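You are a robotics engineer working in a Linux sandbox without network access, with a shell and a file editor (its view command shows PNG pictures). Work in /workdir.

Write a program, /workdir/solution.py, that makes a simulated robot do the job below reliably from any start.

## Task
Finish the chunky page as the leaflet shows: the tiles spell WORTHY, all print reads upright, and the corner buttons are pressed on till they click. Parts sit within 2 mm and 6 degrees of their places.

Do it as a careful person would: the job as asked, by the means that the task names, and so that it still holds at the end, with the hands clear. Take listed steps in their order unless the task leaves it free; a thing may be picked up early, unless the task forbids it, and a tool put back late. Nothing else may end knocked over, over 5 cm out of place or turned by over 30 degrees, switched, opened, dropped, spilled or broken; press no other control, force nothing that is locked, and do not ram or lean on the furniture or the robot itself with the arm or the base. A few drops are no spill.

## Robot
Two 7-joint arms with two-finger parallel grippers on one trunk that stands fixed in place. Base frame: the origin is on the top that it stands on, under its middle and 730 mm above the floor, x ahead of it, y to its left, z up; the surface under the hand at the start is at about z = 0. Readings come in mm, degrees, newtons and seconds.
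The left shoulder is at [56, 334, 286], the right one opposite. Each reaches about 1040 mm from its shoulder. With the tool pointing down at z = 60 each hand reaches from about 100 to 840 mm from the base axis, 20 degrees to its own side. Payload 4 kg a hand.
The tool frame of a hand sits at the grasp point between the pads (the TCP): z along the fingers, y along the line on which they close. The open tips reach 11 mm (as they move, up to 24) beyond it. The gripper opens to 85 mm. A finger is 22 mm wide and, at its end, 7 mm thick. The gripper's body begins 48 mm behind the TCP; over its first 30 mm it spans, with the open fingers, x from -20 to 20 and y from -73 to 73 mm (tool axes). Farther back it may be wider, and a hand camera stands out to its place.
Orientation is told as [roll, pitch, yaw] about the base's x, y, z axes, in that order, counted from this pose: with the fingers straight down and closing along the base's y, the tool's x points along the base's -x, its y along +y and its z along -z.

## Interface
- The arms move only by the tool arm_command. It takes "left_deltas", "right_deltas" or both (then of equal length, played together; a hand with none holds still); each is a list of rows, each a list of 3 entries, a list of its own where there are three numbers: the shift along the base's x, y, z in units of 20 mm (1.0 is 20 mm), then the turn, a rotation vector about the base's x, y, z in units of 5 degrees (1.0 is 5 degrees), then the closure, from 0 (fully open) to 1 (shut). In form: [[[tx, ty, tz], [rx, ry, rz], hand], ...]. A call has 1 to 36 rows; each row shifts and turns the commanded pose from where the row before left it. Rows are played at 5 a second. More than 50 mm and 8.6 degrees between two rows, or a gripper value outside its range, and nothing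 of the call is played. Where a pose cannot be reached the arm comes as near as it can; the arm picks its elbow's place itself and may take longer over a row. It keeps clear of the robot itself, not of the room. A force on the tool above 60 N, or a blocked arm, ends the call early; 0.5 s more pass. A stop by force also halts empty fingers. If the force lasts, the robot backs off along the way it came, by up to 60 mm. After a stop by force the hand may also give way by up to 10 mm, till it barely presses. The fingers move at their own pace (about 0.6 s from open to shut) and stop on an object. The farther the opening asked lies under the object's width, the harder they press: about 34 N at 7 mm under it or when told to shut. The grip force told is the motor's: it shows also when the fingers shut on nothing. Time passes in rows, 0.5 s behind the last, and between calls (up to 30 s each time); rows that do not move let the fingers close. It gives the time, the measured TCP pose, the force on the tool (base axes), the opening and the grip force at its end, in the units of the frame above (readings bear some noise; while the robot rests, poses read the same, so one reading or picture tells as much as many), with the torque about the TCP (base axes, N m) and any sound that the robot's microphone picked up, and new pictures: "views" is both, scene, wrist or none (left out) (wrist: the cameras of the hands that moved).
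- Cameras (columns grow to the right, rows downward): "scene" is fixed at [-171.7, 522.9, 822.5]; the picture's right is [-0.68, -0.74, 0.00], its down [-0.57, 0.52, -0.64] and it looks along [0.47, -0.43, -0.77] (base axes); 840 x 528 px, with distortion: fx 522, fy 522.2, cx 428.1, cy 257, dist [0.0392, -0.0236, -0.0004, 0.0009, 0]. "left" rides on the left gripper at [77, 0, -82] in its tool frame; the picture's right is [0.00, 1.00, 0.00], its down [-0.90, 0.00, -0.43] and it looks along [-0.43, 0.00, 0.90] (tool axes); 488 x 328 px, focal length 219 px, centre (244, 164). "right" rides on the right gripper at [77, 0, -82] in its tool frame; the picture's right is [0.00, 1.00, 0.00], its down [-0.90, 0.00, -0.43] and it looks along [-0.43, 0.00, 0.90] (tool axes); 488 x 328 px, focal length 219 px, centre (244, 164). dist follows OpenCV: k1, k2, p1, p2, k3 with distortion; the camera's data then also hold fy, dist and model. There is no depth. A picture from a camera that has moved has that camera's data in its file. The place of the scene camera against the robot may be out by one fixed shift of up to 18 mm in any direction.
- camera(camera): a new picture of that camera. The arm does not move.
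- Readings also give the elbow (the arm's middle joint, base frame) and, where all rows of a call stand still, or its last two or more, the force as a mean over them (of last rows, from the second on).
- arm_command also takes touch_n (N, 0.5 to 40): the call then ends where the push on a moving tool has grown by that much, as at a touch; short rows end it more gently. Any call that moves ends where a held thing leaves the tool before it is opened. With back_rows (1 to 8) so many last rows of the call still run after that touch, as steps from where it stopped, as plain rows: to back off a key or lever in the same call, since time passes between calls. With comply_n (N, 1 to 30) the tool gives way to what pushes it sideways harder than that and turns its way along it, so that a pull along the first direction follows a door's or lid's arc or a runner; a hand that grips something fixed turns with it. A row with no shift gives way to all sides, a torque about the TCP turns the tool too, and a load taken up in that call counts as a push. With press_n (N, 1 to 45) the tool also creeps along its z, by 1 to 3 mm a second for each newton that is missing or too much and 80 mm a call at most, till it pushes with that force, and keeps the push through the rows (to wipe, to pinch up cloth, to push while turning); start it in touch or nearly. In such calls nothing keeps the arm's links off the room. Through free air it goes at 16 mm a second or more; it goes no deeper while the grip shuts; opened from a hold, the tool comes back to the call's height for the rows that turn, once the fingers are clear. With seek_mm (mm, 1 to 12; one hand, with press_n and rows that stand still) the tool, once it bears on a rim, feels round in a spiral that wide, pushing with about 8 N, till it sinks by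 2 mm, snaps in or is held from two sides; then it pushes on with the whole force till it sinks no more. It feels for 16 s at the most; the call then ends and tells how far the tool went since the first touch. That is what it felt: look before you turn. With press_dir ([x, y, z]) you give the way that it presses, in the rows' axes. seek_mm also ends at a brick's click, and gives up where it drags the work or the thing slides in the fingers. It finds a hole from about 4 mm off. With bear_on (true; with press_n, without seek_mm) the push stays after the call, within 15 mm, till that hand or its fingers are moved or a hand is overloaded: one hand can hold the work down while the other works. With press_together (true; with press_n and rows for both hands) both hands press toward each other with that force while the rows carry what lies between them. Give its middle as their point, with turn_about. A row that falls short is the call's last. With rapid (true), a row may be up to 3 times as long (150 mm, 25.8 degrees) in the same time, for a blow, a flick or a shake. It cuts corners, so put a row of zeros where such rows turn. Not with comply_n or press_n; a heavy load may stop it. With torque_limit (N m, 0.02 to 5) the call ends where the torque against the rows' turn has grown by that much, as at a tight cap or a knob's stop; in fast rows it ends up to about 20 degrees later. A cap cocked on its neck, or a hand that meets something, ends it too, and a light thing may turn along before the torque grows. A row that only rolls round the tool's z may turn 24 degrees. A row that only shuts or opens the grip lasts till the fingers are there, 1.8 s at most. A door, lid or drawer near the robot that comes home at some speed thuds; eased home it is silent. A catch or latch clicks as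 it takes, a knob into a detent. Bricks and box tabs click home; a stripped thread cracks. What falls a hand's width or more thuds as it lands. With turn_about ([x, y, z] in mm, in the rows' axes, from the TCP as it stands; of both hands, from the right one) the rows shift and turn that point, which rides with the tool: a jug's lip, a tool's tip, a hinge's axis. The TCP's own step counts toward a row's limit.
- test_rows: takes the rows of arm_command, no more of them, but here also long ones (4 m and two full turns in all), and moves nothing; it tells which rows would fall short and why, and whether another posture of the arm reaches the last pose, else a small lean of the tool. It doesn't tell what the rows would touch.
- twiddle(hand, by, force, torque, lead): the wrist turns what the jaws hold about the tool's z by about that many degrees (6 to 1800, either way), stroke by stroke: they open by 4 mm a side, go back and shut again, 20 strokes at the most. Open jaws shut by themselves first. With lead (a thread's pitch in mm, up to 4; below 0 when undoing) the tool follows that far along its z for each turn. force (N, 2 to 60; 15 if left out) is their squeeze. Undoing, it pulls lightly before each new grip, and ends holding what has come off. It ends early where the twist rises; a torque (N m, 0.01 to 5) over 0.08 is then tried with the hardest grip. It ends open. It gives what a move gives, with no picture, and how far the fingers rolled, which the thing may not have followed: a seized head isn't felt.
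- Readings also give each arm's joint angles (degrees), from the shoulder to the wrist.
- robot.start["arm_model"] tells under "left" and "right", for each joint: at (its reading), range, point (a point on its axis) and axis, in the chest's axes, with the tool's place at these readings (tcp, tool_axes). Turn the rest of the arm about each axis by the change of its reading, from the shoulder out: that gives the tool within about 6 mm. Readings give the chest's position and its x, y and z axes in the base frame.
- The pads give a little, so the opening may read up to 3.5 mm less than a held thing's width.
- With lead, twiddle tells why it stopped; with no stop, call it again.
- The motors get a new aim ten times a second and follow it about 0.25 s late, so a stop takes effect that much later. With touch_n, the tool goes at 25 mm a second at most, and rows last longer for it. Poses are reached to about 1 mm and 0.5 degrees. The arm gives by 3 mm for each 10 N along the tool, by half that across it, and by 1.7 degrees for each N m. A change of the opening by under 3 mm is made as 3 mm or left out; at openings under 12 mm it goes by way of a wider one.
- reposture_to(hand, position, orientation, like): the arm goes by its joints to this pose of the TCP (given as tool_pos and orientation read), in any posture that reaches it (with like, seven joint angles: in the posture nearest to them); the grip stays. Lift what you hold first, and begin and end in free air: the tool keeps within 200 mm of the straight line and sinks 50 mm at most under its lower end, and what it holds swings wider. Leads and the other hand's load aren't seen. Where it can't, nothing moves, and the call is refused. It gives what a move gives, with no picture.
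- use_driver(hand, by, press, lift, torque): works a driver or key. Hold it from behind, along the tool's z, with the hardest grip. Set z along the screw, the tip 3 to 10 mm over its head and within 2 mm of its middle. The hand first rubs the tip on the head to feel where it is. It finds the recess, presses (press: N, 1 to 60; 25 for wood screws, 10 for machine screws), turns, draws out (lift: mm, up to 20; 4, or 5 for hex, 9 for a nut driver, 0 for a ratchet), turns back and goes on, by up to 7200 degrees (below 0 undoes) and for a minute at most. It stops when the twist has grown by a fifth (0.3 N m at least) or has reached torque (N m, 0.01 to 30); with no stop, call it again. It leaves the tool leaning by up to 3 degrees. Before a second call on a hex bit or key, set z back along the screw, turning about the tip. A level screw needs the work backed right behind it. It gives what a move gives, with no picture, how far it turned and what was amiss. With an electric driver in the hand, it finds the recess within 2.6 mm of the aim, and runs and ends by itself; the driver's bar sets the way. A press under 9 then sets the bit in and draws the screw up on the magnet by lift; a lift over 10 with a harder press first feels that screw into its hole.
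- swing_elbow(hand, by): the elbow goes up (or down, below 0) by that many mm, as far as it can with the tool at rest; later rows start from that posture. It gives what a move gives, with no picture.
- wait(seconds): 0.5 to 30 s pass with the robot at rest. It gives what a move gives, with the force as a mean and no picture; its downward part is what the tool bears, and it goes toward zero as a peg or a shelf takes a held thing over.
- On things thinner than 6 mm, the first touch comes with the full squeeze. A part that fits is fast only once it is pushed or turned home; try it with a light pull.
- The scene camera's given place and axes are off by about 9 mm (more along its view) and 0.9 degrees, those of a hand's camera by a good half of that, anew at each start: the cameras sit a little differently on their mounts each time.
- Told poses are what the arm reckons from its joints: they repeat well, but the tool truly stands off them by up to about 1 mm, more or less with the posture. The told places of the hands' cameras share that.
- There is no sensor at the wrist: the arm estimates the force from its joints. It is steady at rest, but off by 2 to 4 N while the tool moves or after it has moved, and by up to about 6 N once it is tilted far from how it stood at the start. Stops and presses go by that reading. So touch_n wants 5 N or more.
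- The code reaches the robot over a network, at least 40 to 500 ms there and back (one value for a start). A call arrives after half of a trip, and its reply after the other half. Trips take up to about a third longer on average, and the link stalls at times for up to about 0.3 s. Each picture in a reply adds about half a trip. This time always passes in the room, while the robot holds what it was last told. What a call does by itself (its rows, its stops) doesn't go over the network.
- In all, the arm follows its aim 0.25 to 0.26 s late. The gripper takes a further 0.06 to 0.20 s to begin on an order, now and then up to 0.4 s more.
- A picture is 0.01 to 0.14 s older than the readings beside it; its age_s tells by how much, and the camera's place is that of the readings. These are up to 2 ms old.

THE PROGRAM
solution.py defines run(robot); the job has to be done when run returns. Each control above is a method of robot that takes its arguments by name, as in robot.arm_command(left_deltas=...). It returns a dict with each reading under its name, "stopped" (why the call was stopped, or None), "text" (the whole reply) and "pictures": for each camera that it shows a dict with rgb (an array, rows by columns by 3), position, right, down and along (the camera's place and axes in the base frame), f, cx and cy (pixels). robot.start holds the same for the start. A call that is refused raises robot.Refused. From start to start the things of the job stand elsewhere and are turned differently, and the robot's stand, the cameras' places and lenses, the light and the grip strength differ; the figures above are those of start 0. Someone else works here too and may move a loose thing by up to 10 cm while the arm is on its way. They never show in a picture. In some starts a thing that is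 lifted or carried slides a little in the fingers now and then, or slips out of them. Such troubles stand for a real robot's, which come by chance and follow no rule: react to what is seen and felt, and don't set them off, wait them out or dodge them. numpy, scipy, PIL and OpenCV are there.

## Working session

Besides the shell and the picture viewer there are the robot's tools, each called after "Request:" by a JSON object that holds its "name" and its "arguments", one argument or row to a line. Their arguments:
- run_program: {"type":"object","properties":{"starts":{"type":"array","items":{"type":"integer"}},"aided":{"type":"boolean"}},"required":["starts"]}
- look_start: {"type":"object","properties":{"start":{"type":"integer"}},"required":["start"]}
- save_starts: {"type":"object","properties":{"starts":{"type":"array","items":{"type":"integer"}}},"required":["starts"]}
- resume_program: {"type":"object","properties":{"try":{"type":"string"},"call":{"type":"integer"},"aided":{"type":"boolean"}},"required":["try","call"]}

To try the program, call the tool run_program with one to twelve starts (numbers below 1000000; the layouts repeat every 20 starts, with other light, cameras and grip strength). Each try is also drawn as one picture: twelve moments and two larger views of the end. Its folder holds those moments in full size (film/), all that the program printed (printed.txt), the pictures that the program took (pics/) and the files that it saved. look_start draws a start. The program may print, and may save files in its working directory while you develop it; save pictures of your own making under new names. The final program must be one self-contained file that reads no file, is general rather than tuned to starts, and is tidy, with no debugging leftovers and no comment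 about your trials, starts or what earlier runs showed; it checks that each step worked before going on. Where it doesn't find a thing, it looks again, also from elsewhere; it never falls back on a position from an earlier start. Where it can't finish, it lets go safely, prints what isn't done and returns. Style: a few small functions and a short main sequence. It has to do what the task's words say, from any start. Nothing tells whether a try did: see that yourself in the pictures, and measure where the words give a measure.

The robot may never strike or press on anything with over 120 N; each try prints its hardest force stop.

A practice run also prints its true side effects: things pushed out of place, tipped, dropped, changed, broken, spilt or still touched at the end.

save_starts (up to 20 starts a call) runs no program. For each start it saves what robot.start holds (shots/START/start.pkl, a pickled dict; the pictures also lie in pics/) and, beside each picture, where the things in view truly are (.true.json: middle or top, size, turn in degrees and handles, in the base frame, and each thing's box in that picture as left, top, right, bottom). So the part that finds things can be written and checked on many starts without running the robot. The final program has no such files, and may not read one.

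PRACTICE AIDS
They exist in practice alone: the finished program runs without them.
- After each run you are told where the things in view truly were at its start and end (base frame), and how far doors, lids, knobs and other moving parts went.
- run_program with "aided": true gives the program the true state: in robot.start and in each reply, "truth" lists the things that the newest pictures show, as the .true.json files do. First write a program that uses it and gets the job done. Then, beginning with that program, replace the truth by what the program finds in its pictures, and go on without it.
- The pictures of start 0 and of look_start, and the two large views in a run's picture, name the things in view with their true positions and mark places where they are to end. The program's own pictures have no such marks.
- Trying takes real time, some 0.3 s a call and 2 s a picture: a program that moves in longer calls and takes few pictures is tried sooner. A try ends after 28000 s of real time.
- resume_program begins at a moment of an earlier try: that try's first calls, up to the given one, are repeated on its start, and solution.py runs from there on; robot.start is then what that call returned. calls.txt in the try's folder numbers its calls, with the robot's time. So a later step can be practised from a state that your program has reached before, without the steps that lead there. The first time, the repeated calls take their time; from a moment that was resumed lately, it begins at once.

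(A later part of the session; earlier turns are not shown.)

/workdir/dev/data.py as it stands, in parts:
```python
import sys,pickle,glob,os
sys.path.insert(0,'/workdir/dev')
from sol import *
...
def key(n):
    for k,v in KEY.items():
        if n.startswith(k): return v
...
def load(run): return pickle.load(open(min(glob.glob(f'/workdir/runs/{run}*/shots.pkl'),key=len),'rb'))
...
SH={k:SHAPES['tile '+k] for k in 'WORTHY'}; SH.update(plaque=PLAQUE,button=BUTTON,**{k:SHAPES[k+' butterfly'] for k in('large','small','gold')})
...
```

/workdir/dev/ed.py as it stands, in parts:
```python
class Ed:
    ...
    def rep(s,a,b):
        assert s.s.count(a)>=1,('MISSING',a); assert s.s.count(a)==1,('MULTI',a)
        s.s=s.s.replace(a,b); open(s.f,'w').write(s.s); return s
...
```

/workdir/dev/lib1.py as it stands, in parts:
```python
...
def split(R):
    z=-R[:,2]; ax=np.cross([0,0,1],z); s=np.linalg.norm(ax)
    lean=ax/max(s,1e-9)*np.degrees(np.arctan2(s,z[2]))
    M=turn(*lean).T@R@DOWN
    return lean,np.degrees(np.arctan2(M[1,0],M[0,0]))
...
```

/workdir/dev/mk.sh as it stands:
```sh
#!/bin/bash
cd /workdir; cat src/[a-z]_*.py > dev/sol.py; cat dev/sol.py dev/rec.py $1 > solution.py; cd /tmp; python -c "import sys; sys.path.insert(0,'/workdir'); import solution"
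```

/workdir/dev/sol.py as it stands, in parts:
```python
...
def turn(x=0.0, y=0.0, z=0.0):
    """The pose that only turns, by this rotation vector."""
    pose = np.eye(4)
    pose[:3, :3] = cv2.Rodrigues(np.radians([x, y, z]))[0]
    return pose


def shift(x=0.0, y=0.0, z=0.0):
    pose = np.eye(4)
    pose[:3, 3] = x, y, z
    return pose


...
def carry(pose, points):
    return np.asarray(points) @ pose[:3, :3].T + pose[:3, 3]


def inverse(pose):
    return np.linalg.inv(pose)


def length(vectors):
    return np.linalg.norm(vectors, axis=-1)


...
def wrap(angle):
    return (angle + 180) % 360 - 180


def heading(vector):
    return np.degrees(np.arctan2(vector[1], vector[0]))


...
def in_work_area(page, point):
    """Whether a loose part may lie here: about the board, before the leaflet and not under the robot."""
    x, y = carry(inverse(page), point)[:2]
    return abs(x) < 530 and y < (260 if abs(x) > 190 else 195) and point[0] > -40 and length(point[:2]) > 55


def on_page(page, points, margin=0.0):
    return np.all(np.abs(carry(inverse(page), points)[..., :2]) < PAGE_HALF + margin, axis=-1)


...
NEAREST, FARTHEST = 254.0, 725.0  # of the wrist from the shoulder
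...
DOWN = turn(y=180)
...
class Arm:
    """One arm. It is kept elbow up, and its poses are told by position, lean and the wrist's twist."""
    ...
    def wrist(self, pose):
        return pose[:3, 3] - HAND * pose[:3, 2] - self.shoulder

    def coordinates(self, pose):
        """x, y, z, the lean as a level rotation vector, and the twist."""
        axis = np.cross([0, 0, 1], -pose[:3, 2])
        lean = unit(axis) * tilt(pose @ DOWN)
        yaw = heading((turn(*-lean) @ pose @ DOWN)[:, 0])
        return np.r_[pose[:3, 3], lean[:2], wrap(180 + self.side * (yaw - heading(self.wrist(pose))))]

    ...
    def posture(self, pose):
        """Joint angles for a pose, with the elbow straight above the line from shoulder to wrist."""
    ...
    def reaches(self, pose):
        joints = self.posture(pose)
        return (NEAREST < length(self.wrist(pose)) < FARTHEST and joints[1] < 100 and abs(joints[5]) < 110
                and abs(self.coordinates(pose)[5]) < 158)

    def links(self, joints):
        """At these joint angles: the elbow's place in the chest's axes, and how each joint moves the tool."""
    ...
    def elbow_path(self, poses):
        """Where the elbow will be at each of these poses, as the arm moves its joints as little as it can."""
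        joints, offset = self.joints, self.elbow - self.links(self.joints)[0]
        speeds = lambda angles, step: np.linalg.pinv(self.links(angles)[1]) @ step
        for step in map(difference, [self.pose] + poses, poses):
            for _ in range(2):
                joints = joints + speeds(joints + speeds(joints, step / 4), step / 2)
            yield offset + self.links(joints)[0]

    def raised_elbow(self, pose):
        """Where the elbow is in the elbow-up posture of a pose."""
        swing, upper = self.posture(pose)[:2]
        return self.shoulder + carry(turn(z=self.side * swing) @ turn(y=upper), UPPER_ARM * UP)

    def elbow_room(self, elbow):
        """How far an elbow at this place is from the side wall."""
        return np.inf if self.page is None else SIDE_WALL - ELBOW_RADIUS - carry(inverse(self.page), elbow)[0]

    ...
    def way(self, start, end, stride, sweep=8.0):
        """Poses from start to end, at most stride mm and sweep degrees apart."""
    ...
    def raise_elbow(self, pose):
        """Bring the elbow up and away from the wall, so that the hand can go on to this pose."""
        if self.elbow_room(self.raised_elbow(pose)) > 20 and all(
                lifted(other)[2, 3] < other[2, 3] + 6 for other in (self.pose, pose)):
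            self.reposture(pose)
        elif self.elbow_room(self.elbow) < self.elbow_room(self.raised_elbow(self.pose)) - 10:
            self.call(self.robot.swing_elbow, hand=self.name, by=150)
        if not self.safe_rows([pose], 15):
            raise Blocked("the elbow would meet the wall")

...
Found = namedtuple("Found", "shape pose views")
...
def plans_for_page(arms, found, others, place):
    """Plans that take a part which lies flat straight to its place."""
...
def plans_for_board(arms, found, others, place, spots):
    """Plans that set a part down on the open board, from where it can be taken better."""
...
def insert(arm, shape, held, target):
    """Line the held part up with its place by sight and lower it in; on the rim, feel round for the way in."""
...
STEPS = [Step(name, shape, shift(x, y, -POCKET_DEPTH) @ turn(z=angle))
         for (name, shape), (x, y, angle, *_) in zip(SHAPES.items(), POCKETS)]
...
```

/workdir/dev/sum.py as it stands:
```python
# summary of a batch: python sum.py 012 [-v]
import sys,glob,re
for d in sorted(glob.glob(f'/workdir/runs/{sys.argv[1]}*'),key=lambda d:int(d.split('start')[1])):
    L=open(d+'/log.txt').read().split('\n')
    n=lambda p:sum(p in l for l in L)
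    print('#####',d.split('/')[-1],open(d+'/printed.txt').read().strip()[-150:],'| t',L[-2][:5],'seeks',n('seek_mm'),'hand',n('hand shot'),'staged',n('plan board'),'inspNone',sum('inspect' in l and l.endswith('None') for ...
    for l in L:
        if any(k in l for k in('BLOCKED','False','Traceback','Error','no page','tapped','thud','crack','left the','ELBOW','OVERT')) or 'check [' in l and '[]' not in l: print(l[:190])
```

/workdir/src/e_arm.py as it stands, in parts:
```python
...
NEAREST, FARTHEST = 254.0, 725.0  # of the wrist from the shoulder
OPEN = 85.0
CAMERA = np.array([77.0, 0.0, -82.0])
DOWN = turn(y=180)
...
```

```bash
cd /workdir && cat dev/ed.py && cp dev/sol.py dev/sol_before.py && cat > /tmp/e1.py <<'E'
import sys; sys.path.insert(0,'/workdir/dev')
from ed import *
e=Ed('e_arm.py')
e.rep('''        return (NEAREST < length(self.wrist(pose)) < FARTHEST and joints[1] < 100 and abs(joints[5]) < 110
                and abs(self.coordinates(pose)[5]) < 158)
''','''        twist = self.coordinates(pose)[5]
        last = twist + wrap(joints[6] - twist) * min(abs(joints[5]) / 20, 1)
        return (NEAREST < length(self.wrist(pose)) < FARTHEST and joints[1] < 100 and abs(joints[5]) < 110
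                and abs(twist) < 158 and abs(last) < 168)
''')
e.rep('''        speeds = lambda angles, step: np.linalg.pinv(self.links(angles)[1]) @ step
        for step''','''
        def speeds(angles, step):
            slopes = self.links(angles)[1]
            wanted = angles + np.linalg.pinv(slopes) @ step
            free = wanted == np.clip(wanted, *self.model["range"].T)
            return np.linalg.pinv(slopes * free) @ step

        for step''')
e.rep('''        if self.elbow_room(self.raised_elbow(pose)) > 20 and all(''','''        if self.reaches(pose) and self.elbow_room(self.raised_elbow(pose)) > 20 and all(''')
E
python /tmp/e1.py; git diff 2>/dev/null | head -5; dev/mk.sh; cat > dev/t42.py <<'E'
from data import *
import sol_before
st=pickle.load(open('/workdir/shots/6/start.pkl','rb'))
def P_(pos,rpy):
    P=shift(*pos); P[:3,:3]=Rotation.from_euler('xyz',rpy,degrees=True).as_matrix(); return P@DOWN
err={'old':[],'new':[]}
for run in sorted(glob.glob('/workdir/runs/02[012]_*')):
    run=run.split('/')[-1]; d=load(run)
    if not d.get('trace'): continue
    page=d['arms']['right']['page']; T=d['trace']
    st=pickle.load(open('/workdir/shots/%d/start.pkl'%(int(run.split('start')[1])%20),'rb'))
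    arms={'new':Arm(SimpleNamespace(start=st),'right'),'old':sol_before.Arm(SimpleNamespace(start=st),'right')}
    for a,b in zip(T,T[1:]):
        if b[1]!='arm_command' or b[2]>12: continue
        r={}
        for k,arm in arms.items():
            arm.page=page; arm.pose=P_(a[3],a[4]); arm.joints=np.array(a[5]); arm.elbow=np.array(a[6])
            poses=arm.way(arm.pose,P_(b[3],b[4]),40)
            r[k]=arm.elbow_room(np.array(b[6]))-arm.elbow_room(list(arm.elbow_path(poses))[-1]); err[k].append(r[k])
        if max(abs(np.array(b[5])[[4,6]]))>170 or abs(r['new']-r['old'])>3: print(run,round(b[0]),b[2],np.round(b[5]),round(r['old']),round(r['new']))
for k,v in err.items(): print(k,len(v),np.percentile(v,[0,.5,2,50,98,99.5,100]))
E
OMP_NUM_THREADS=1 python dev/t42.py | tail -50
```

```text
class Ed:
    def __init__(s,f): s.f='/workdir/src/'+f; s.s=open(s.f).read()
    def rep(s,a,b):
        assert s.s.count(a)>=1,('MISSING',a); assert s.s.count(a)==1,('MULTI',a)
        s.s=s.s.replace(a,b); open(s.f,'w').write(s.s); return s
    def between(s,a,b,new):
        i=s.s.index(a); j=s.s.index(b,i+1) if b else len(s.s); s.s=s.s[:i]+new+s.s[j:]; open(s.f,'w').write(s.s); return s
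020_start58 862 10 [ 106.   50.   28.  138.   70.   23. -175.] -2 -2
020_start67 1169 4 [  53.   20.    4.  143.   -1.    3. -121.] 1 252
021_start19 889 12 [ 52.  40.  52. 145.  32. -18. 101.] 2 211
021_start19 898 4 [ 51.  40.  51. 145.  30. -17. 103.] -3 93
021_start26 217 1 [  2.  62.  -7. 109. -72.  70. 170.] -1 -1
021_start26 219 1 [  1.  65.  -8. 108. -72.  72. 171.] -1 -1
021_start26 221 1 [  1.  67.  -7. 107. -72.  75. 172.] 4 4
021_start26 223 1 [ -0.  70.  -8. 105. -71.  77. 173.] 0 0
021_start26 224 1 [ -1.  73.  -9. 104. -70.  80. 174.] -1 -1
021_start26 226 1 [ -2.  75. -10. 102. -70.  81. 175.] -1 -1
021_start26 228 1 [ -3.  78. -11. 100. -69.  83. 175.] 0 3
021_start26 231 1 [ -3.  78. -11. 100. -69.  83. 175.] 0 0
021_start26 232 1 [ -3.  78. -11. 100. -69.  83. 175.] 0 0
021_start26 235 1 [ -3.  74. -12. 103. -70.  83. 173.] -2 -2
021_start26 237 1 [ -3.  71. -12. 105. -70.  84. 172.] 3 3
021_start26 239 1 [  3.  65.  -4. 108. -74.  86. 172.] 0 0
021_start26 289 10 [  9.  58.  -3. 116. -77.  59. 173.] -1 -1
021_start26 290 1 [  9.  58.  -3. 116. -77.  59. 173.] 0 0
021_start26 291 2 [ 10.  58.  -3. 116. -77.  58. 173.] 1 1
021_start26 292 2 [  8.  56.  -2. 116. -75.  60. 171.] -1 -1
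021_start49 206 11 [  95.   95.   53.   47.    7.  117. -124.] 1 15
021_start49 341 11 [  82.   97.   58.   44.    5.  117. -121.] 16 0
022_start26 207 4 [  2.  67.  -6. 106. -72.  77. 172.] 2 2
022_start26 208 1 [  1.  70.  -7. 105. -72.  79. 173.] -1 -1
022_start26 210 1 [  4.  72.  -2. 103. -74.  86. 176.] -1 13
022_start26 210 2 [  0.  78.  -7. 100. -71.  88. 175.] -16 -5
022_start26 213 2 [  0.  77.  -7. 100. -71.  87. 175.] -1 0
022_start26 213 1 [  0.  74.  -7. 102. -72.  87. 174.] -1 -1
022_start26 214 1 [ -0.  70.  -8. 104. -72.  87. 173.] -2 -2
022_start26 259 10 [  5.  59.  -9. 115. -74.  54. 171.] 3 3
022_start26 369 5 [  3.  53. -11. 122. -85.  52. 173.] -1 -1
022_start26 370 2 [  1.  56. -11. 121. -85.  54. 175.] 1 52
022_start26 842 11 [  80.   89.   52.   37.   -0.  117. -124.] 21 -5
022_start26 844 2 [  82.   85.   57.   41.   -0.  117. -119.] 2 -2
022_start34 228 11 [  83.   99.   60.   35.    7.  118. -117.] 5 -3
022_start34 289 1 [  9.  37. -14. 135. -75.  31. 176.] -1 4
022_start34 292 5 [-14.  57. -32. 131. -70.  31. 175.] -75 -5
022_start34 293 1 [-15.  57. -34. 131. -70.  29. 174.] -5 -4
022_start34 741 11 [  78.   87.   24.   56.   24.  118. -144.] 10 -5
022_start35 357 11 [  86.   86.   42.   46.    4.  117. -134.] 14 -1
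old 3386 [-74.97  -6.4   -3.29  -0.01   3.4    9.12  30.34]
new 3386 [-45.84  -6.13  -3.31  -0.01   3.42   9.3  251.65]
```

```bash
cd /workdir && cat > /tmp/e2.py <<'E'
import sys; sys.path.insert(0,'/workdir/dev')
from ed import *
e=Ed('e_arm.py')
e.rep('''            wanted = angles + np.linalg.pinv(slopes) @ step
            free = wanted == np.clip(wanted, *self.model["range"].T)
''','''            free = np.abs(angles + np.linalg.pinv(slopes) @ step) < ROLL_LIMIT
''')
e.rep('''and abs(twist) < 158 and abs(last) < 168)''','''and abs(twist) < 158 and abs(last) < ROLL_LIMIT - 7)''')
e.rep('''OPEN = 85.0
''','''ROLL_LIMIT = 175.0  # of the joints that turn about their link
OPEN = 85.0
''')
E
python /tmp/e2.py; dev/mk.sh; sed -i "s/if max(abs(np.array(b\[5\])\[\[4,6\]\]))>170 or abs(r\['new'\]-r\['old'\])>3/if abs(r['new'])>12/; s/np.round(b\[5\]),round/np.round(a[5]),np.round(b[5]),round(arm.elbow_room(np.array(b[6]))),round/" dev/t42.py; OMP_NUM_THREADS=1 python dev/t42.py | tail -50
cat > dev/t43.py <<'E'
from plan import *
import json,time,sol_before
rng=np.random.default_rng(int(sys.argv[1])); t0=time.time()
def board(page,p):
    l=carry(inverse(page),p)[...,:2]; return np.max(np.abs(l-[0,20])-[400,160],axis=-1)
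_g=sol.ground
def g(found,page,points): return np.maximum(_g(found,page,points),np.where(board(page,points)<2,8,0))
sol.ground=g
new=Arm.reaches; old=sol_before.Arm.reaches
res={}
while time.time()-t0<240:
    k=rng.integers(20); st=pickle.load(open(f'/workdir/shots/{k}/start.pkl','rb'))
    T={}
    for f in glob.glob(f'/workdir/shots/{k}/pics/*.true.json'):
        j=json.load(open(f)); j=j if isinstance(j,list) else j.get('things',j)
        for t in j: T[t['name'],tuple(t.get('centre',t.get('top',[0,0,0])))]=t
    page=shift(285 if k in(5,7,12,15,16) else 335,[30,80,-70,30,30,-20,180,-20,-70,130,80,-70,80,30,130,180,-20,30,30,30][k],14)@turn(z=-90)
    arms=[Arm(SimpleNamespace(start=st),n) for n in('right','left')]
    for a in arms: a.page=page
    parts=[(key(n),np.array(c)) for (n,c) in T if key(n) and n not in('blue project board',) and 'tin' not in n and 'reel' not in n]
    for kk,c in [parts[i] for i in rng.permutation(len(parts))[:4]]:
        sh=SH[kk]; step=next(s for s in STEPS if s.shape is sh)
        a=rng.uniform(0,6.28); p=c+rng.uniform(0,100)*np.array([np.cos(a),np.sin(a),0])
        if not in_work_area(page,p) or on_page(page,p,sh.radius+12) or abs(board(page,p))<sh.radius or min(length((p-x.shoulder)[:2]) for x in arms)<50+sh.radius: continue
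        pose=shift(p[0],p[1],8 if board(page,p)<0 else 0)@turn(z=rng.uniform(0,360)); f=Found(sh,pose,[])
        spots=[carry(page,[np.sign(carry(inverse(page),p)[0])*150,y,-6]) for y in(-20,5,30)]
        out=[]
        for Arm.reaches in (old,new):
            out.append('page' if any(pl.cost<60 for pl in plans_for_page(arms,f,[],step.place)) else 'board' if any(True for pl in plans_for_board(arms,f,[],step.place,spots)) else 'none')
        res[tuple(out)]=res.get(tuple(out),0)+1
        if 'none' in out: print(out,k,kk,p.round(),'local',carry(inverse(page),p)[:2].round(),round(heading(pose[:,0])))
print(res)
E
nproc; for s in 1 2 3; do (cd dev; OMP_NUM_THREADS=1 python t43.py $s > /tmp/mc$s.txt 2>&1 &) ; done; sleep 262; cat /tmp/mc[123].txt
```

```text
020_start37 2134 12 [  27.   27.    1.  132.   -7.    4. -134.] [  53.   46.   10.   96.    6.   66. -158.] 420 -19 -19
020_start58 866 11 [ 106.   50.   28.  138.   70.   23. -175.] [  36.   24.   -8.  130.    8.   27. -114.] 279 14 14
020_start67 1202 8 [ 47.  22.  -2. 125.   2.  32. 150.] [ 10.  32.  -9. 137.  -8.  40. 158.] 266 -24 -24
021_start19 337 3 [ 36.  44. -21. 124.   5. -28.  22.] [ 28.  57. -28. 132.  10. -57.  28.] 339 -16 -16
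021_start19 811 4 [ 44.  40. -15. 110.  34.   3. -17.] [ 49.  50. -18.  75.  16.  57.   4.] 422 15 15
021_start19 922 11 [  69.   56.    7.  101.   27.   78. -162.] [  81.   81.   23.   84.   22.   99. -153.] 592 13 13
021_start49 341 11 [  68.   68.   10.   66.   25.   96. -148.] [  82.   97.   58.   44.    5.  117. -121.] 494 16 16
021_start49 538 9 [ 11.  59.  -6.  89. -26.  86. 159.] [  3.  80. -18.  73. -24. 105. 152.] 95 -33 -33
021_start49 539 2 [  3.  80. -18.  73. -24. 105. 152.] [  1.  85. -23.  69. -24. 109. 149.] 80 -12 -12
021_start49 542 2 [  1.  85. -23.  69. -24. 109. 149.] [ -2.  80. -28.  74. -23. 108. 145.] 59 -14 -14
021_start49 545 4 [  8.  76.  -7.  74. -34. 115. 158.] [  4.  60. -16.  85. -24.  94. 153.] 103 -44 -44
022_start26 210 1 [  4.  72.  -2. 103. -74.  86. 175.] [  4.  72.  -2. 103. -74.  86. 176.] 55 -1 13
022_start26 335 2 [ 14.  30.   0. 128. -84.  10. -69.] [  16.   33.    7.  132. -124.   22.  -30.] 90 -46 -46
022_start26 349 4 [ 14.  30.   0. 128. -87.  11. -66.] [  46.   37.   35.  110.  -30.   43. -123.] 212 -14 -14
022_start26 370 2 [  3.  53. -11. 122. -85.  52. 173.] [  1.  56. -11. 121. -85.  54. 175.] 33 1 52
022_start26 440 9 [ 13.   2.   1. 121.  -0.  58. -90.] [  35.   24.   21.  138.   16.   24. -124.] 125 23 23
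022_start26 842 11 [  68.   73.   10.   50.   25.  107. -146.] [  80.   89.   52.   37.   -0.  117. -124.] 445 21 21
022_start26 912 2 [ 23.  28.  -2. 130. -63.  24. -36.] [ 10.  30. -11. 132. -74.  24. -25.] 64 -13 -13
022_start35 244 7 [  12.    3.   -0.  119.    0.   58. -136.] [  19.   24.   10.  135.    9.   34. -142.] 81 14 14
022_start35 357 11 [  75.   70.   10.   60.   19.  104. -153.] [  86.   86.   42.   46.    4.  117. -134.] 450 14 14
022_start35 563 11 [101.  54.  18. 142. -66. -50. -21.] [ 92.  78.  -5. 133. -85. -95. -30.] 443 30 30
old 3386 [-74.97  -6.4   -3.29  -0.01   3.4    9.12  30.34]
new 3386 [-45.84  -6.13  -3.29  -0.01   3.46   9.3   51.63]
2
['none', 'none'] 3 Y [544. 238.  15.] local [-208.  209.] -28
['none', 'none'] 10 gold [ 553. -160.   16.] local [240. 218.] 95
['none', 'none'] 11 R [558. 163.  15.] local [-233.  223.] 20
['none', 'none'] 0 small [ 551. -199.    8.] local [229. 216.] -54
['none', 'none'] 3 Y [553. 261.  15.] local [-231.  218.] 47
['none', 'none'] 7 gold [ 494. -244.   16.] local [224. 209.] -68
['none', 'none'] 11 R [555. 135.  15.] local [-205.  220.] -64
['none', 'none'] 11 R [538. 179.  15.] local [-249.  203.] -6
['none', 'none'] 11 R [583. 174.  15.] local [-244.  248.] 104
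['none', 'none'] 11 R [541. 151.  15.] local [-221.  206.] -125
['none', 'none'] 18 O [530. 182.  15.] local [-152.  195.] -55
['none', 'none'] 19 button [527.  12.  13.] local [ 18. 192.] -125
['none', 'none'] 0 small [ 573. -166.    8.] local [196. 238.] 7
['none', 'none'] 5 gold [ 526. -261.    8.] local [241. 241.] -53
['none', 'none'] 5 gold [ 496. -253.    8.] local [233. 211.] -60
['none', 'none'] 12 plaque [533. 331.  14.] local [-251.  248.] -103
['none', 'none'] 11 R [533. 154.  15.] local [-224.  198.] -61
['none', 'none'] 11 R [555. 149.  15.] local [-219.  220.] -44
['none', 'none'] 10 plaque [561. 339.  15.] local [-259.  226.] 171
['none', 'none'] 4 button [ 538. -218.   13.] local [248. 203.] -15
['none', 'none'] 6 plaque [572. 438.  15.] local [-258.  237.] -103
['none', 'none'] 18 button [ 575. -209.   13.] local [239. 240.] 164
['none', 'none'] 5 O [488. 199.  15.] local [-219.  203.] -17
['none', 'none'] 11 R [587. 141.  15.] local [-211.  252.] 141
['none', 'none'] 9 plaque [591. 373.  15.] local [-243.  256.] -127
['none', 'none'] 18 button [ 528. -212.   13.] local [242. 193.] 170
['none', 'none'] 18 button [ 556. -190.   13.] local [220. 221.] -34
['none', 'none'] 15 button [480. -63.  13.] local [243. 195.] 81
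['none', 'none'] 5 gold [ 529. -282.    8.] local [262. 244.] 46
['none', 'none'] 10 gold [ 586. -207.   16.] local [287. 251.] -33
['none', 'none'] 5 O [489. 201.  15.] local [-221.  204.] -70
['none', 'none'] 0 small [ 574. -212.    8.] local [242. 239.] -75
['none', 'none'] 11 R [531. 160.  15.] local [-230.  196.] -18
['none', 'none'] 9 plaque [582. 379.  15.] local [-249.  247.] 33
['none', 'none'] 13 gold [ 546. -171.   16.] local [201. 211.] -28
['none', 'none'] 12 button [478. -76.  13.] local [156. 193.] -97
['none', 'none'] 15 button [476. -17.  13.] local [197. 191.] 128
['none', 'none'] 5 gold [ 510. -272.    8.] local [252. 225.] -151
['none', 'none'] 12 button [478. -58.  13.] local [138. 193.] -1
['none', 'none'] 4 button [528.  46.  13.] local [-16. 193.] -98
['none', 'none'] 4 button [528.  20.  13.] local [ 10. 193.] -15
['none', 'none'] 11 R [558. 127.  15.] local [-197.  223.] -150
['none', 'none'] 7 gold [ 509. -236.   16.] local [216. 224.] 117
['none', 'none'] 4 small [ 565. -217.   16.] local [247. 230.] -114
['none', 'none'] 5 button [476. -28.  13.] local [  8. 191.] -97
['none', 'none'] 9 plaque [590. 425.  15.] local [-295.  255.] -98
['none', 'none'] 2 button [ 547. -268.   13.] local [198. 212.] -9
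['none', 'none'] 4 button [527.  27.  13.] local [  3. 192.] 6
['none', 'none'] 3 Y [543. 250.  15.] local [-220.  208.] 121
['none', 'none'] 12 button [477.   2.  13.] local [ 78. 192.] -93
['none', 'none'] 9 plaque [584. 347.  15.] local [-217.  249.] 156
['none', 'none'] 11 R [567. 153.  15.] local [-223.  232.] -150
['none', 'none'] 9 plaque [568. 416.  15.] local [-286.  233.] -22
['none', 'none'] 17 R [545. 272.  15.] local [-242.  210.] 151
['none', 'none'] 17 R [588. 300.  15.] local [-270.  253.] -96
['none', 'none'] 3 Y [555. 284.  15.] local [-254.  220.] 62
['none', 'none'] 11 R [592. 177.  15.] local [-247.  257.] 53
['none', 'none'] 4 button [ 547. -227.   13.] local [257. 212.] -110
{('page', 'page'): 7776, ('board', 'board'): 845, ('none', 'none'): 58}
['none', 'none'] 3 Y [536. 270.  15.] local [-240.  201.] 20
['none', 'none'] 7 gold [ 510. -285.   16.] local [265. 225.] -153
['none', 'none'] 0 small [ 565. -195.    8.] local [225. 230.] 137
['none', 'none'] 11 R [538. 161.  15.] local [-231.  203.] -15
['none', 'none'] 5 gold [ 494. -254.    8.] local [234. 209.] 39
['none', 'none'] 2 button [ 559. -264.   13.] local [194. 224.] -22
['none', 'none'] 9 plaque [566. 407.  15.] local [-277.  231.] 49
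['none', 'none'] 18 button [ 533. -225.   13.] local [255. 198.] -138
['none', 'none'] 15 button [498. -47.  13.] local [227. 213.] -3
['none', 'none'] 0 button [ 527. -142.   13.] local [172. 192.] 59
['none', 'none'] 19 button [529.  39.  13.] local [ -9. 194.] -84
['none', 'none'] 7 gold [ 519. -257.   16.] local [237. 234.] 176
['none', 'none'] 11 R [571. 203.  15.] local [-273.  236.] -29
['none', 'none'] 10 gold [ 571. -176.   16.] local [256. 236.] 102
['none', 'none'] 18 button [ 528. -198.   13.] local [228. 193.] 60
['none', 'none'] 12 plaque [515. 319.  14.] local [-239.  230.] 0
['none', 'none'] 16 button [474. -91.  13.] local [ 71. 189.] -113
['none', 'none'] 18 button [ 533. -223.   13.] local [253. 198.] -167
['none', 'none'] 4 button [529. -83.  13.] local [113. 194.] -39
['none', 'none'] 18 plaque [560. 269.  15.] local [-239.  225.] 4
['none', 'none'] 5 gold [ 505. -238.    8.] local [218. 220.] 37
['none', 'none'] 7 gold [ 510. -263.   16.] local [243. 225.] -110
['none', 'none'] 17 R [563. 283.  15.] local [-253.  228.] 71
['none', 'none'] 11 R [540. 153.  15.] local [-223.  205.] -66
['none', 'none'] 4 plaque [571. 305.  15.] local [-275.  236.] 55
['none', 'none'] 13 gold [ 563. -209.   16.] local [239. 228.] -169
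['none', 'none'] 11 R [574. 210.  15.] local [-280.  239.] 163
['none', 'none'] 5 gold [ 528. -227.    8.] local [207. 243.] -107
['none', 'none'] 11 R [539. 179.  15.] local [-249.  204.] 128
['none', 'none'] 15 button [514. -11.  13.] local [191. 229.] 14
['none', 'none'] 0 small [ 588. -226.    8.] local [256. 253.] 177
['none', 'none'] 11 R [535. 161.  15.] local [-231.  200.] -140
['none', 'none'] 19 button [528. -22.  13.] local [ 52. 193.] 119
['none', 'none'] 4 small [ 539. -174.   16.] local [204. 204.] 119
['none', 'none'] 4 small [ 552. -169.   16.] local [199. 217.] -35
['none', 'none'] 11 R [589. 194.  15.] local [-264.  254.] -28
['none', 'none'] 15 button [481. -19.  13.] local [199. 196.] -25
['none', 'none'] 6 large [552. -67.  16.] local [247. 217.] 48
['none', 'none'] 14 plaque [565. 374.  15.] local [-244.  230.] 95
['none', 'none'] 0 small [ 569. -188.    8.] local [218. 234.] 74
['none', 'none'] 7 gold [ 499. -245.   16.] local [225. 214.] -65
['none', 'none'] 6 large [548. -14.  16.] local [194. 213.] 144
['none', 'none'] 5 gold [ 540. -299.    8.] local [279. 255.] -45
['none', 'none'] 11 R [547. 178.  15.] local [-248.  212.] 92
['none', 'none'] 18 gold [ 543. -217.   16.] local [247. 208.] -57
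['none', 'none'] 12 plaque [519. 297.  14.] local [-217.  234.] 13
['none', 'none'] 15 R [497. 454.  15.] local [-274.  212.] -109
['none', 'none'] 12 plaque [524. 330.  14.] local [-250.  239.] -100
['none', 'none'] 0 small [ 557. -236.    8.] local [266. 222.] -30
['none', 'none'] 11 R [557. 188.  15.] local [-258.  222.] 147
['none', 'none'] 0 small [ 584. -183.    8.] local [213. 249.] -106
['none', 'none'] 0 small [ 558. -217.    8.] local [247. 223.] 12
['none', 'none'] 5 gold [ 518. -279.    8.] local [259. 233.] 155
['none', 'none'] 17 R [566. 312.  15.] local [-282.  231.] 166
['none', 'none'] 12 plaque [520. 351.  14.] local [-271.  235.] 42
['none', 'none'] 12 button [ 479. -108.   13.] local [188. 194.] 73
['none', 'none'] 18 button [ 565. -233.   13.] local [263. 230.] 9
['none', 'none'] 13 gold [ 547. -211.   16.] local [241. 212.] 86
['none', 'none'] 12 plaque [517. 301.  14.] local [-221.  232.] -26
{('page', 'page'): 7433, ('board', 'board'): 845, ('none', 'none'): 59}
['none', 'none'] 5 gold [ 530. -230.    8.] local [210. 245.] -2
['none', 'none'] 18 button [ 531. -212.   13.] local [242. 196.] 28
['none', 'none'] 12 button [478. -72.  13.] local [152. 193.] 19
['none', 'none'] 18 button [ 540. -165.   13.] local [195. 205.] 8
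['none', 'none'] 7 button [ 498. -216.   13.] local [196. 213.] 36
['none', 'none'] 4 small [ 547. -181.   16.] local [211. 212.] -176
['none', 'none'] 5 button [480. 106.  13.] local [-126.  195.] -11
['none', 'none'] 16 button [477. -54.  13.] local [ 34. 192.] -114
['none', 'none'] 10 O [536. 286.  15.] local [-206.  201.] 151
['none', 'none'] 19 button [529. -41.  13.] local [ 71. 194.] 84
['none', 'none'] 9 plaque [590. 389.  15.] local [-259.  255.] -134
['none', 'none'] 17 R [581. 288.  15.] local [-258.  246.] -142
['none', 'none'] 0 button [527. -30.  13.] local [ 60. 192.] -111
['none', 'none'] 6 plaque [575. 435.  15.] local [-255.  240.] -30
['none', 'none'] 19 button [530.  88.  13.] local [-58. 195.] 4
['none', 'none'] 5 gold [ 501. -223.    8.] local [203. 216.] 32
['none', 'none'] 5 button [477.  13.  13.] local [-33. 192.] -40
['none', 'none'] 4 plaque [580. 304.  15.] local [-274.  245.] -123
['none', 'none'] 11 R [541. 178.  15.] local [-248.  206.] 163
['none', 'none'] 12 button [479.  11.  13.] local [ 69. 194.] 152
['none', 'none'] 5 gold [ 508. -282.    8.] local [262. 223.] -42
['none', 'none'] 9 plaque [581. 344.  15.] local [-214.  246.] -131
['none', 'none'] 18 button [ 561. -185.   13.] local [215. 226.] -35
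['none', 'none'] 18 button [ 534. -205.   13.] local [235. 199.] 154
['none', 'none'] 11 R [539. 165.  15.] local [-235.  204.] 71
['none', 'none'] 10 gold [ 545. -129.   16.] local [209. 210.] -151
['none', 'none'] 3 Y [558. 281.  15.] local [-251.  223.] 15
['none', 'none'] 16 button [479. -40.  13.] local [ 20. 194.] 25
['none', 'none'] 7 button [ 477. -140.   13.] local [120. 192.] -98
['none', 'none'] 18 button [ 585. -192.   13.] local [222. 250.] 176
['none', 'none'] 11 R [572. 170.  15.] local [-240.  237.] -14
['none', 'none'] 15 R [497. 448.  15.] local [-268.  212.] 155
['none', 'none'] 0 small [ 556. -201.    8.] local [231. 221.] 73
['none', 'none'] 7 button [ 512. -220.   13.] local [200. 227.] -12
['none', 'none'] 12 button [ 490. -128.   13.] local [208. 205.] 22
['none', 'none'] 11 R [555. 202.  15.] local [-272.  220.] -114
['none', 'none'] 7 button [ 501. -219.   13.] local [199. 216.] 15
['none', 'none'] 5 O [480. 124.  15.] local [-144.  195.] 114
['none', 'none'] 0 small [ 548. -232.    8.] local [262. 213.] -28
['none', 'none'] 17 R [549. 286.  15.] local [-256.  214.] 141
['none', 'none'] 9 large [555. -80.  16.] local [210. 220.] 104
['none', 'none'] 7 button [ 482. -222.   13.] local [202. 197.] -63
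['none', 'none'] 18 button [ 549. -185.   13.] local [215. 214.] 3
['none', 'none'] 5 gold [ 525. -287.    8.] local [267. 240.] 10
['none', 'none'] 13 button [529.   3.  13.] local [ 27. 194.] -106
['none', 'none'] 15 button [486. -54.  13.] local [234. 201.] 168
['none', 'none'] 4 button [526. -46.  13.] local [ 76. 191.] 67
['none', 'none'] 14 button [ 540. -123.    5.] local [253. 205.] 72
['none', 'none'] 18 button [ 562. -168.   13.] local [198. 227.] -36
['none', 'none'] 11 R [536. 174.  15.] local [-244.  201.] -133
['none', 'none'] 13 gold [ 542. -192.   16.] local [222. 207.] -75
['none', 'none'] 0 small [ 541. -220.    8.] local [250. 206.] 57
['none', 'none'] 5 gold [ 500. -215.    8.] local [195. 215.] -71
{('page', 'page'): 6933, ('board', 'board'): 769, ('none', 'none'): 53}
```

```bash
cd /workdir && dev/mk.sh dev/topple2.py
```

```text
(no output)
```

Request:
{"name": "run_program", "arguments": {
  "starts": [26,34,35,29],
  "aided": true
}}

```text
start 26: the program ran to its end; ended at 1762 s after 960 calls; force stops 0; side effects: none; picture: runs/023_start26/film.png
truly, at the start (base frame, mm): pink letter tile middle [286.0, 401.0, 15.0], turned -95.0 degrees; orange letter tile middle [480.0, 255.0, 15.0], turned 25.0 degrees; yellow letter tile middle [396.0, 572.0, 15.0], turned 144.0 degrees; green letter tile middle [196.0, 376.0, 15.0], turned 38.0 degrees; teal letter tile middle [104.0, 506.0, 7.0], turned 56.0 degrees; blue letter tile middle [389.0, 522.0, 15.0], turned 178.0 degrees; verse plaque middle [500.0, 489.0, 15.0], turned -150.0 degrees; large chunky butterfly middle [471.0, -28.0, 16.0], turned -50.0 degrees; small chunky butterfly middle [502.0, -152.0, 16.0], turned 40.0 degrees; gold chunky butterfly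 middle [479.0, -217.0, 16.0], turned -179.0 degrees; corner button middle [466.0, 77.0, 13.0], turned -101.0 degrees; corner button middle [332.0, -167.0, 13.0], turned 179.0 degrees; corner button middle [262.0, -195.0, 13.0], turned -46.0 degrees; corner button middle [262.0, 64.0, 13.0], turned 43.0 degrees; chunky page middle [335.0, 180.0, 14.0], turned -90.0 degrees; blue project board middle [355.0, 180.0, 8.0], turned -90.0 degrees
truly, at the end (base frame, mm):

start 34: the program ran to its end; ended at 1208 s after 607 calls; force stops 0; side effects: none; picture: runs/023_start34/film.png
truly, at the start (base frame, mm): pink letter tile middle [282.0, 404.0, 15.0], turned -104.0 degrees; orange letter tile middle [370.0, 261.0, 15.0], turned 96.0 degrees; yellow letter tile middle [381.0, 390.0, 15.0], turned 105.0 degrees; green letter tile middle [181.0, 71.0, 10.0], turned 152.0 degrees; teal letter tile middle [199.0, 491.0, 15.0], turned -157.0 degrees; blue letter tile middle [358.0, 496.0, 15.0], turned -66.0 degrees; verse plaque middle [473.0, 387.0, 15.0], turned -70.0 degrees; large chunky butterfly middle [366.0, -84.0, 16.0], turned 101.0 degrees; small chunky butterfly middle [332.0, -165.0, 16.0], turned 141.0 degrees; gold chunky butterfly middle [371.0, -236.0, 16.0], turned -42.0 degrees; corner button middle [335.0, -25.0, 13.0], turned -74.0 degrees; corner button middle [524.0, -200.0, 5.0], turned -110.0 degrees; corner button middle [181.0, -5.0, 5.0], turned -47.0 degrees; corner button middle [184.0, -93.0, 5.0], turned -89.0 degrees; chunky page middle [335.0, 130.0, 14.0], turned -90.0 degrees; blue project board middle [355.0, 130.0, 8.0], turned -90.0 degrees
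truly, at the end (base frame, mm): pink letter tile middle [282.0, 404.0, 15.0], turned -104.0 degrees; orange letter tile middle [419.0, 225.0, 15.0], turned 89.0 degrees; yellow letter tile middle [389.0, 387.0, 15.0], turned 96.0 degrees; green letter tile middle [181.0, 71.0, 10.0], turned 152.0 degrees; teal letter tile middle [199.0, 491.0, 15.0], turned -157.0 degrees; blue letter tile middle [358.0, 496.0, 15.0], turned -66.0 degrees; verse plaque middle [341.0, 381.0, 22.0], turned 79.0 degrees; large chunky butterfly middle [348.0, 168.0, 18.0], turned -70.0 degrees; small chunky butterfly middle [290.0, 166.0, 18.0], turned -110.0 degrees; gold chunky butterfly middle [259.0, 118.0, 18.0], turned -80.0 degrees; corner button middle [336.0, -24.0, 13.0], turned -73.0 degrees; corner button middle [524.0, -200.0, 5.0], turned -110.0 degrees; corner button middle [181.0, -5.0, 5.0], turned -47.0 degrees; corner button middle [184.0, -93.0, 5.0], turned -89.0 degrees; blue ribbon reel middle [345.0, -365.0, 9.0], turned -90.0 degrees; shut green tin middle [357.0, 625.0, 11.0], turned -85.0 degrees

start 35: the program ran to its end; ended at 1081 s after 620 calls; force stops 0; side effects: none; picture: runs/023_start35/film.png
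truly, at the start (base frame, mm): pink letter tile middle [190.0, 452.0, 15.0], turned -15.0 degrees; orange letter tile middle [392.0, 342.0, 15.0], turned 60.0 degrees; yellow letter tile middle [415.0, 488.0, 15.0], turned -121.0 degrees; green letter tile middle [132.0, 588.0, 7.0], turned 71.0 degrees; teal letter tile middle [187.0, 552.0, 15.0], turned -166.0 degrees; blue letter tile middle [303.0, 482.0, 15.0], turned -96.0 degrees; verse plaque middle [395.0, 420.0, 15.0], turned -90.0 degrees; large chunky butterfly middle [437.0, 140.0, 16.0], turned 55.0 degrees; small chunky butterfly middle [280.0, -159.0, 16.0], turned 42.0 degrees; gold chunky butterfly middle [450.0, -167.0, 16.0], turned -94.0 degrees; corner button middle [430.0, 10.0, 13.0], turned -105.0 degrees; corner button middle [408.0, -131.0, 13.0], turned -16.0 degrees; corner button middle [250.0, -76.0, 13.0], turned -147.0 degrees; corner button middle [159.0, -3.0, 13.0], turned -87.0 degrees; shut green tin middle [307.0, 675.0, 11.0], turned -85.0 degrees; page leaflet middle [579.0, 203.0, 133.0], turned -91.0 degrees
truly, at the end (base frame, mm):

start 29: the program ran to its end; ended at 1325 s after 660 calls; force stops 0; side effects: none; picture: runs/023_start29/film.png
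truly, at the start (base frame, mm): pink letter tile middle [285.0, 419.0, 15.0], turned 69.0 degrees; orange letter tile middle [472.0, 125.0, 15.0], turned -96.0 degrees; yellow letter tile middle [410.0, 382.0, 15.0], turned 128.0 degrees; green letter tile middle [304.0, 518.0, 15.0], turned -167.0 degrees; teal letter tile middle [244.0, 546.0, 7.0], turned -35.0 degrees; blue letter tile middle [417.0, 484.0, 15.0], turned -81.0 degrees; verse plaque middle [507.0, 406.0, 15.0], turned 54.0 degrees; large chunky butterfly middle [487.0, -20.0, 16.0], turned 161.0 degrees; small chunky butterfly middle [498.0, -251.0, 16.0], turned 152.0 degrees; gold chunky butterfly middle [311.0, -244.0, 16.0], turned -136.0 degrees; corner button middle [378.0, -1.0, 13.0], turned 59.0 degrees; corner button middle [383.0, -197.0, 13.0], turned 38.0 degrees; corner button middle [213.0, -227.0, 13.0], turned 171.0 degrees; corner button middle [244.0, -14.0, 13.0], turned -46.0 degrees; chunky page middle [335.0, 130.0, 14.0], turned -90.0 degrees; blue project board middle [355.0, 130.0, 8.0], turned -90.0 degrees
truly, at the end (base frame, mm): pink letter tile middle [285.0, 419.0, 15.0], turned 69.0 degrees; orange letter tile middle [472.0, 125.0, 15.0], turned -96.0 degrees; yellow letter tile middle [434.0, 457.0, 15.0], turned 130.0 degrees; green letter tile middle [304.0, 518.0, 15.0], turned -167.0 degrees; teal letter tile middle [244.0, 546.0, 7.0], turned -35.0 degrees; blue letter tile middle [417.0, 484.0, 15.0], turned -81.0 degrees; verse plaque middle [259.0, 240.0, 18.0], turned -38.0 degrees; large chunky butterfly middle [348.0, 169.0, 18.0], turned -70.0 degrees; small chunky butterfly middle [289.0, 166.0, 18.0], turned -109.0 degrees; gold chunky butterfly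 middle [259.0, 118.0, 18.0], turned -80.0 degrees; corner button middle [378.0, -1.0, 13.0], turned 59.0 degrees; corner button middle [383.0, -197.0, 13.0], turned 38.0 degrees; corner button middle [213.0, -227.0, 13.0], turned 171.0 degrees; corner button middle [244.0, -14.0, 13.0], turned -46.0 degrees; shut green tin middle [357.0, 625.0, 11.0], turned -85.0 degrees; blue ribbon reel middle [345.0, -365.0, 9.0], turned -90.0 degrees
```

```bash
cd /workdir; python dev/sum.py 023 | cut -c1-230; grep -h "leant\|touch.*outside\|raise elbow" runs/023_*/log.txt | cut -c1-200 | head -40
```

```text
##### 023_start26  | t 1761  seeks 1 hand 3 staged 9 inspNone 32 ['== plaque False real 1788 cpu 214'] ['calls 960 minroom 30.51 rss 464']
  87    ELBOW ROOM 33.60 arm_command
  89    ELBOW ROOM 30.51 arm_command
 195   BLOCKED it found no way there; nothing moved in ['raise_elbow', 'reposture', 'call'] shot 15
 360   BLOCKED the pose is out of reach in ['_run', 'travel', 'move'] shot 29
 731   BLOCKED something lies where the part was to be set down in ['finish', 'advance', 'set_down'] shot 63
 941   BLOCKED the pose is out of reach in ['run', '_run', 'move'] shot 74
1051  inspect gold butterfly [330 92] left shot 85 ([373, 34, 8, 95, 0], 'OVERTURNED', [2.27], [])
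1081   BLOCKED the pose is out of reach in ['set_down', 'travel', 'move'] shot 86
1115  inspect gold butterfly [292 2.00] right shot 87 ([292, -3, 8, 97, 0], 'OVERTURNED', [2.24], [])
1616 survey right 4 (False,)
1655 survey left 4 (False,)
1755 == plaque False real 1788 cpu 214
##### 023_start29  | t 1325  seeks 0 hand 3 staged 7 inspNone 21 ['== plaque False real 1302 cpu 131'] ['calls 660 minroom 53.76 rss 445']
 248  inspect large butterfly [315 -20] right shot 18 ([291, 16, 8, -53, 0], 'OVERTURNED', [2.34], ['button'])
 385   BLOCKED the pose is out of reach in ['run', '_run', 'move'] shot 26
 508  inspect small butterfly [337 -47] right shot 37 ([393, -33, 8, -80, 0], 'OVERTURNED', [2.34], ['button'])
1198 survey right 4 (False,)
1238 survey left 4 (False,)
1314 == plaque False real 1302 cpu 131
##### 023_start34  | t 1208  seeks 0 hand 3 staged 9 inspNone 18 ['== plaque False real 1226 cpu 119'] ['calls 607 minroom 39.18 rss 433']
 249  inspect large butterfly [415 -20] right shot 18 ([391, 17, 8, -52, 0], 'OVERTURNED', [2.25], ['button'])
 398  inspect small butterfly [290 280] left shot 28 ([268, 248, 8, -137, 0], 'OVERTURNED', [2.4], [])
 580    ELBOW ROOM 39.18 arm_command
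 623  inspect gold butterfly [340 -95] right shot 42 ([324, -56, 8, -62, 0], 'OVERTURNED', [2.23], ['button'])
1127 survey right 4 (False,)
1168 survey left 4 (False,)
1205 == plaque False real 1226 cpu 119
##### 023_start35  | t 1081  seeks 0 hand 3 staged 4 inspNone 26 ['== plaque False real 1116 cpu 145'] ['calls 620 minroom -23.95 rss 413']
  75    ELBOW ROOM 36.85 arm_command
  91    ELBOW ROOM 30.67 arm_command
 210   BLOCKED the pose is out of reach in ['_run', 'travel', 'move'] shot 15
 488   BLOCKED the pose is out of reach in ['run', '_run', 'move'] shot 40
 607    ELBOW ROOM -23.95 arm_command
 607   BLOCKED stopped in row 1 (right hand): the arm was blocked (upper arm on something outside); the commanded pose is now the measured one in ['_run', 'travel', 'move'] shot 49
1001 survey right 4 (False,)
1043 survey left 4 (False,)
1078 == plaque False real 1116 cpu 145
  88    raise elbow 33.60 30.61 [0.10 -0.25 -0.10 0.12 -0.08 0.02]
 195    raise elbow 77.54 77.54 [0.40 0.19 0.69 6.93 0.75 -3.49]
 263    raise elbow 30.84 28.45 [-0.20 0.12 -0.30 -0.02 0.10 -0.09]
 389    raise elbow 33.02 30.22 [0.00 -0.41 0.30 -0.22 0.05 0.17]
 493    raise elbow 35.02 30.42 [-0.10 0.29 0.00 -0.12 0.08 0.17]
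 910    raise elbow 41.96 31.13 [0.20 -0.03 -0.40 0.12 -0.08 -0.07]
 911    raise elbow 31.13 28.12 [0.20 0.07 0.20 0.01 0.41 -0.14]
 939    ! arm_command call 491  ['right hand out of reach, approached as far as the arm can: row 11 (row 11: joint 6 at its end (1 is at the shoulder); short by 2.0 mm and 3.0 degrees)', 'the right fo
 956    raise elbow 34.03 29.92 [-0.20 -0.03 -0.30 -0.22 0.05 0.17]
1619    raise elbow 32.94 28.83 [-0.50 -0.28 -0.40 -0.14 0.17 0.20]
1730    raise elbow 31.84 28.93 [0.10 0.22 -0.20 0.03 0.31 -0.01]
 505    raise elbow 36.51 30.40 [0.20 0.52 0.20 -0.22 0.05 0.22]
 607    ! arm_command call 315 stopped in row 1 (right hand): the arm was blocked (upper arm on something outside) ['the right upper arm leant on something, up to 41 N']
 612    ! arm_command call 316  ['the right upper arm leant on something, up to 19 N']
 617    raise elbow -19.95 144.07 [0.10 -0.11 -0.05 -0.04 0.03 0.04]
 854    raise elbow 36.72 30.82 [0.10 -0.01 -0.20 0.02 -0.10 -0.07]
1004    raise elbow 32.92 29.92 [0.00 -0.21 -0.60 0.10 0.02 0.13]
1070    raise elbow 33.92 30.92 [0.10 -0.41 0.40 -0.15 -0.24 0.03]
```

```bash
cd /workdir && cat > dev/t40.py <<'E'
from data import *
run,t0,t1=sys.argv[1],float(sys.argv[2]),float(sys.argv[3])
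d=load(run); page=d['arms']['right']['page']; print(run,page[:3,3])
st=pickle.load(open('/workdir/shots/%d/start.pkl'%(int(run.split('start')[1])%20),'rb'))
arm=Arm(SimpleNamespace(start=st),'right'); arm.page=page
for t,k,n,pos,rpy,j,e in d['trace']:
    if t0<t<t1:
        P=shift(*pos); P[:3,:3]=Rotation.from_euler('xyz',rpy,degrees=True).as_matrix(); P=P@DOWN
        print('%4d'%t,k[:9],n,np.round(pos).astype(int),arm.coordinates(P)[3:].round().astype(int),np.round(j).astype(int),arm.posture(P).round().astype(int),round(arm.elbow_room(np.array(e))),round(arm.elbow_room(arm.raised_elbow(P))))
E
OMP_NUM_THREADS=1 python dev/t40.py 023_start35 575 625; awk '$1>570 && $1<625' runs/023_start35/log.txt | cut -c1-220; grep -n "call 491" runs/023_start26/log.txt; grep -n "^ *31[2-6]\b" runs/023_start35/calls.txt | cut -c1-400
```

```text
023_start35 [284.59 181.09  14.  ]
 578 arm_comma 2 [ 403 -161   87] [   0    0 -128] [  27   29    1  116   -1   35 -127] [  26   29    0  117    0   35 -128] 118 121
 587 reposture 0 [ 403 -161   87] [ 0  0 45] [ 25  29  -1 116   1  35  44] [ 26  29   0 117   0  35  45] 113 121
 589 arm_comma 7 [ 451 -141   64] [-30   2  46] [44 49  7 89 18 65 37] [40 49  0 89 23 66 32] 248 235
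 590 arm_comma 1 [ 451 -142   64] [-30   2  46] [44 49  7 89 18 65 37] [40 49  0 89 23 67 32] 248 236
 591 arm_comma 1 [ 452 -149   51] [-30   2  46] [44 50  7 90 18 63 36] [40 50  0 90 24 64 31] 251 237
 593 arm_comma 6 [ 450 -158   36] [-30   2  47] [44 51  8 92 19 60 36] [39 51  0 92 25 62 30] 252 237
 594 arm_comma 2 [ 450 -158   37] [-30   2  47] [44 50  7 92 19 60 36] [39 51  0 92 25 62 31] 251 237
 595 arm_comma 4 [ 451 -141   65] [-30   2  46] [44 48  7 89 18 65 36] [41 49  0 89 23 66 32] 248 236
 597 arm_comma 6 [ 401 -142   79] [ 0  0 46] [ 27  30  -2 115   2  34  44] [ 29  30   0 115   0  34  46] 123 134
 604 reposture 0 [ 402 -141   80] [  0   0 -78] [ 30  30   2 115  -1  34 -76] [ 29  30   0 115   0  34 -78] 132 134
 607 arm_comma 15 [ 401 -139   83] [  0   0 -78] [  -9   46  -59  114   52   52 -127] [ 29  30   0 115   0  34 -78] -24 134
 612 arm_comma 22 [ 422 -144   80] [-12   1  46] [ -6  64 -77 104  66  84 -11] [ 34  36   0 106  13  47  36] -20 169
 617 reposture 0 [ 411 -142   80] [-6  0 46] [ 31  33  -1 110   9  41  39] [ 32  33   0 110   7  40  40] 144 152
 618 arm_comma 1 [ 411 -142   80] [-6  0 46] [ 31  33  -1 110   9  41  39] [ 32  33   0 110   7  40  40] 144 152
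 619 arm_comma 1 [ 402 -141   80] [ 0  0 46] [ 26  30  -4 115   4  34  42] [ 29  30   0 115   0  34  45] 118 134
 621 arm_comma 7 [365  31  71] [ 0  0 46] [ 43  39 -10  99   9  43  38] [50 39  0 99  0 42 46] 210 232
 624 arm_comma 15 [365  31  40] [ 0  0 46] [ 44  42  -9 100  10  38  37] [ 50  42   0 100   0  38  46] 223 246
 574  inspect gold butterfly [447 -167] right shot 48 ([449, -167, 8, -94, 0], '', [2.21, 2.24], ['button'])
 574  plan board right cost 32.66 w 32.83 44.83 lean 30 ([365, 31, 31, -170, 90], 60)
 593   feel free [0.11 0.07 -0.40 -0.07] F [0.50 1.60 1.20]
 594  grip 30.63 32.50 6.20
 607    ! arm_command call 315 stopped in row 1 (right hand): the arm was blocked (upper arm on something outside) ['the right upper arm leant on something, up to 41 N']
 607    ELBOW ROOM -23.95 arm_command
 607   BLOCKED stopped in row 1 (right hand): the arm was blocked (upper arm on something outside); the commanded pose is now the measured one in ['_run', 'travel', 'move'] shot 49
 607 fail gold Blocked('stopped in row 1 (right hand): the arm was blocked (upper arm on something outside); the commanded pose is now the measured one')
 612    ! arm_command call 316  ['the right upper arm leant on something, up to 19 N']
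 617    raise elbow -19.95 144.07 [0.10 -0.11 -0.05 -0.04 0.03 0.04]
 624   feel touch [-0.20 -0.30 11.60 0.00] F [1.10 -0.20 1.30]
78: 939    ! arm_command call 491  ['right hand out of reach, approached as far as the arm can: row 11 (row 11: joint 6 at its end (1 is at the shoulder); short by 2.0 mm and 3.0 degrees)', 'the right forearm leant on something, up to 13 N']
312:312 595.8 s arm_command
313:313 597.7 s arm_command
314:314 604.6 s reposture_to
315:315 607.6 s arm_command
316:316 612.7 s arm_command
```

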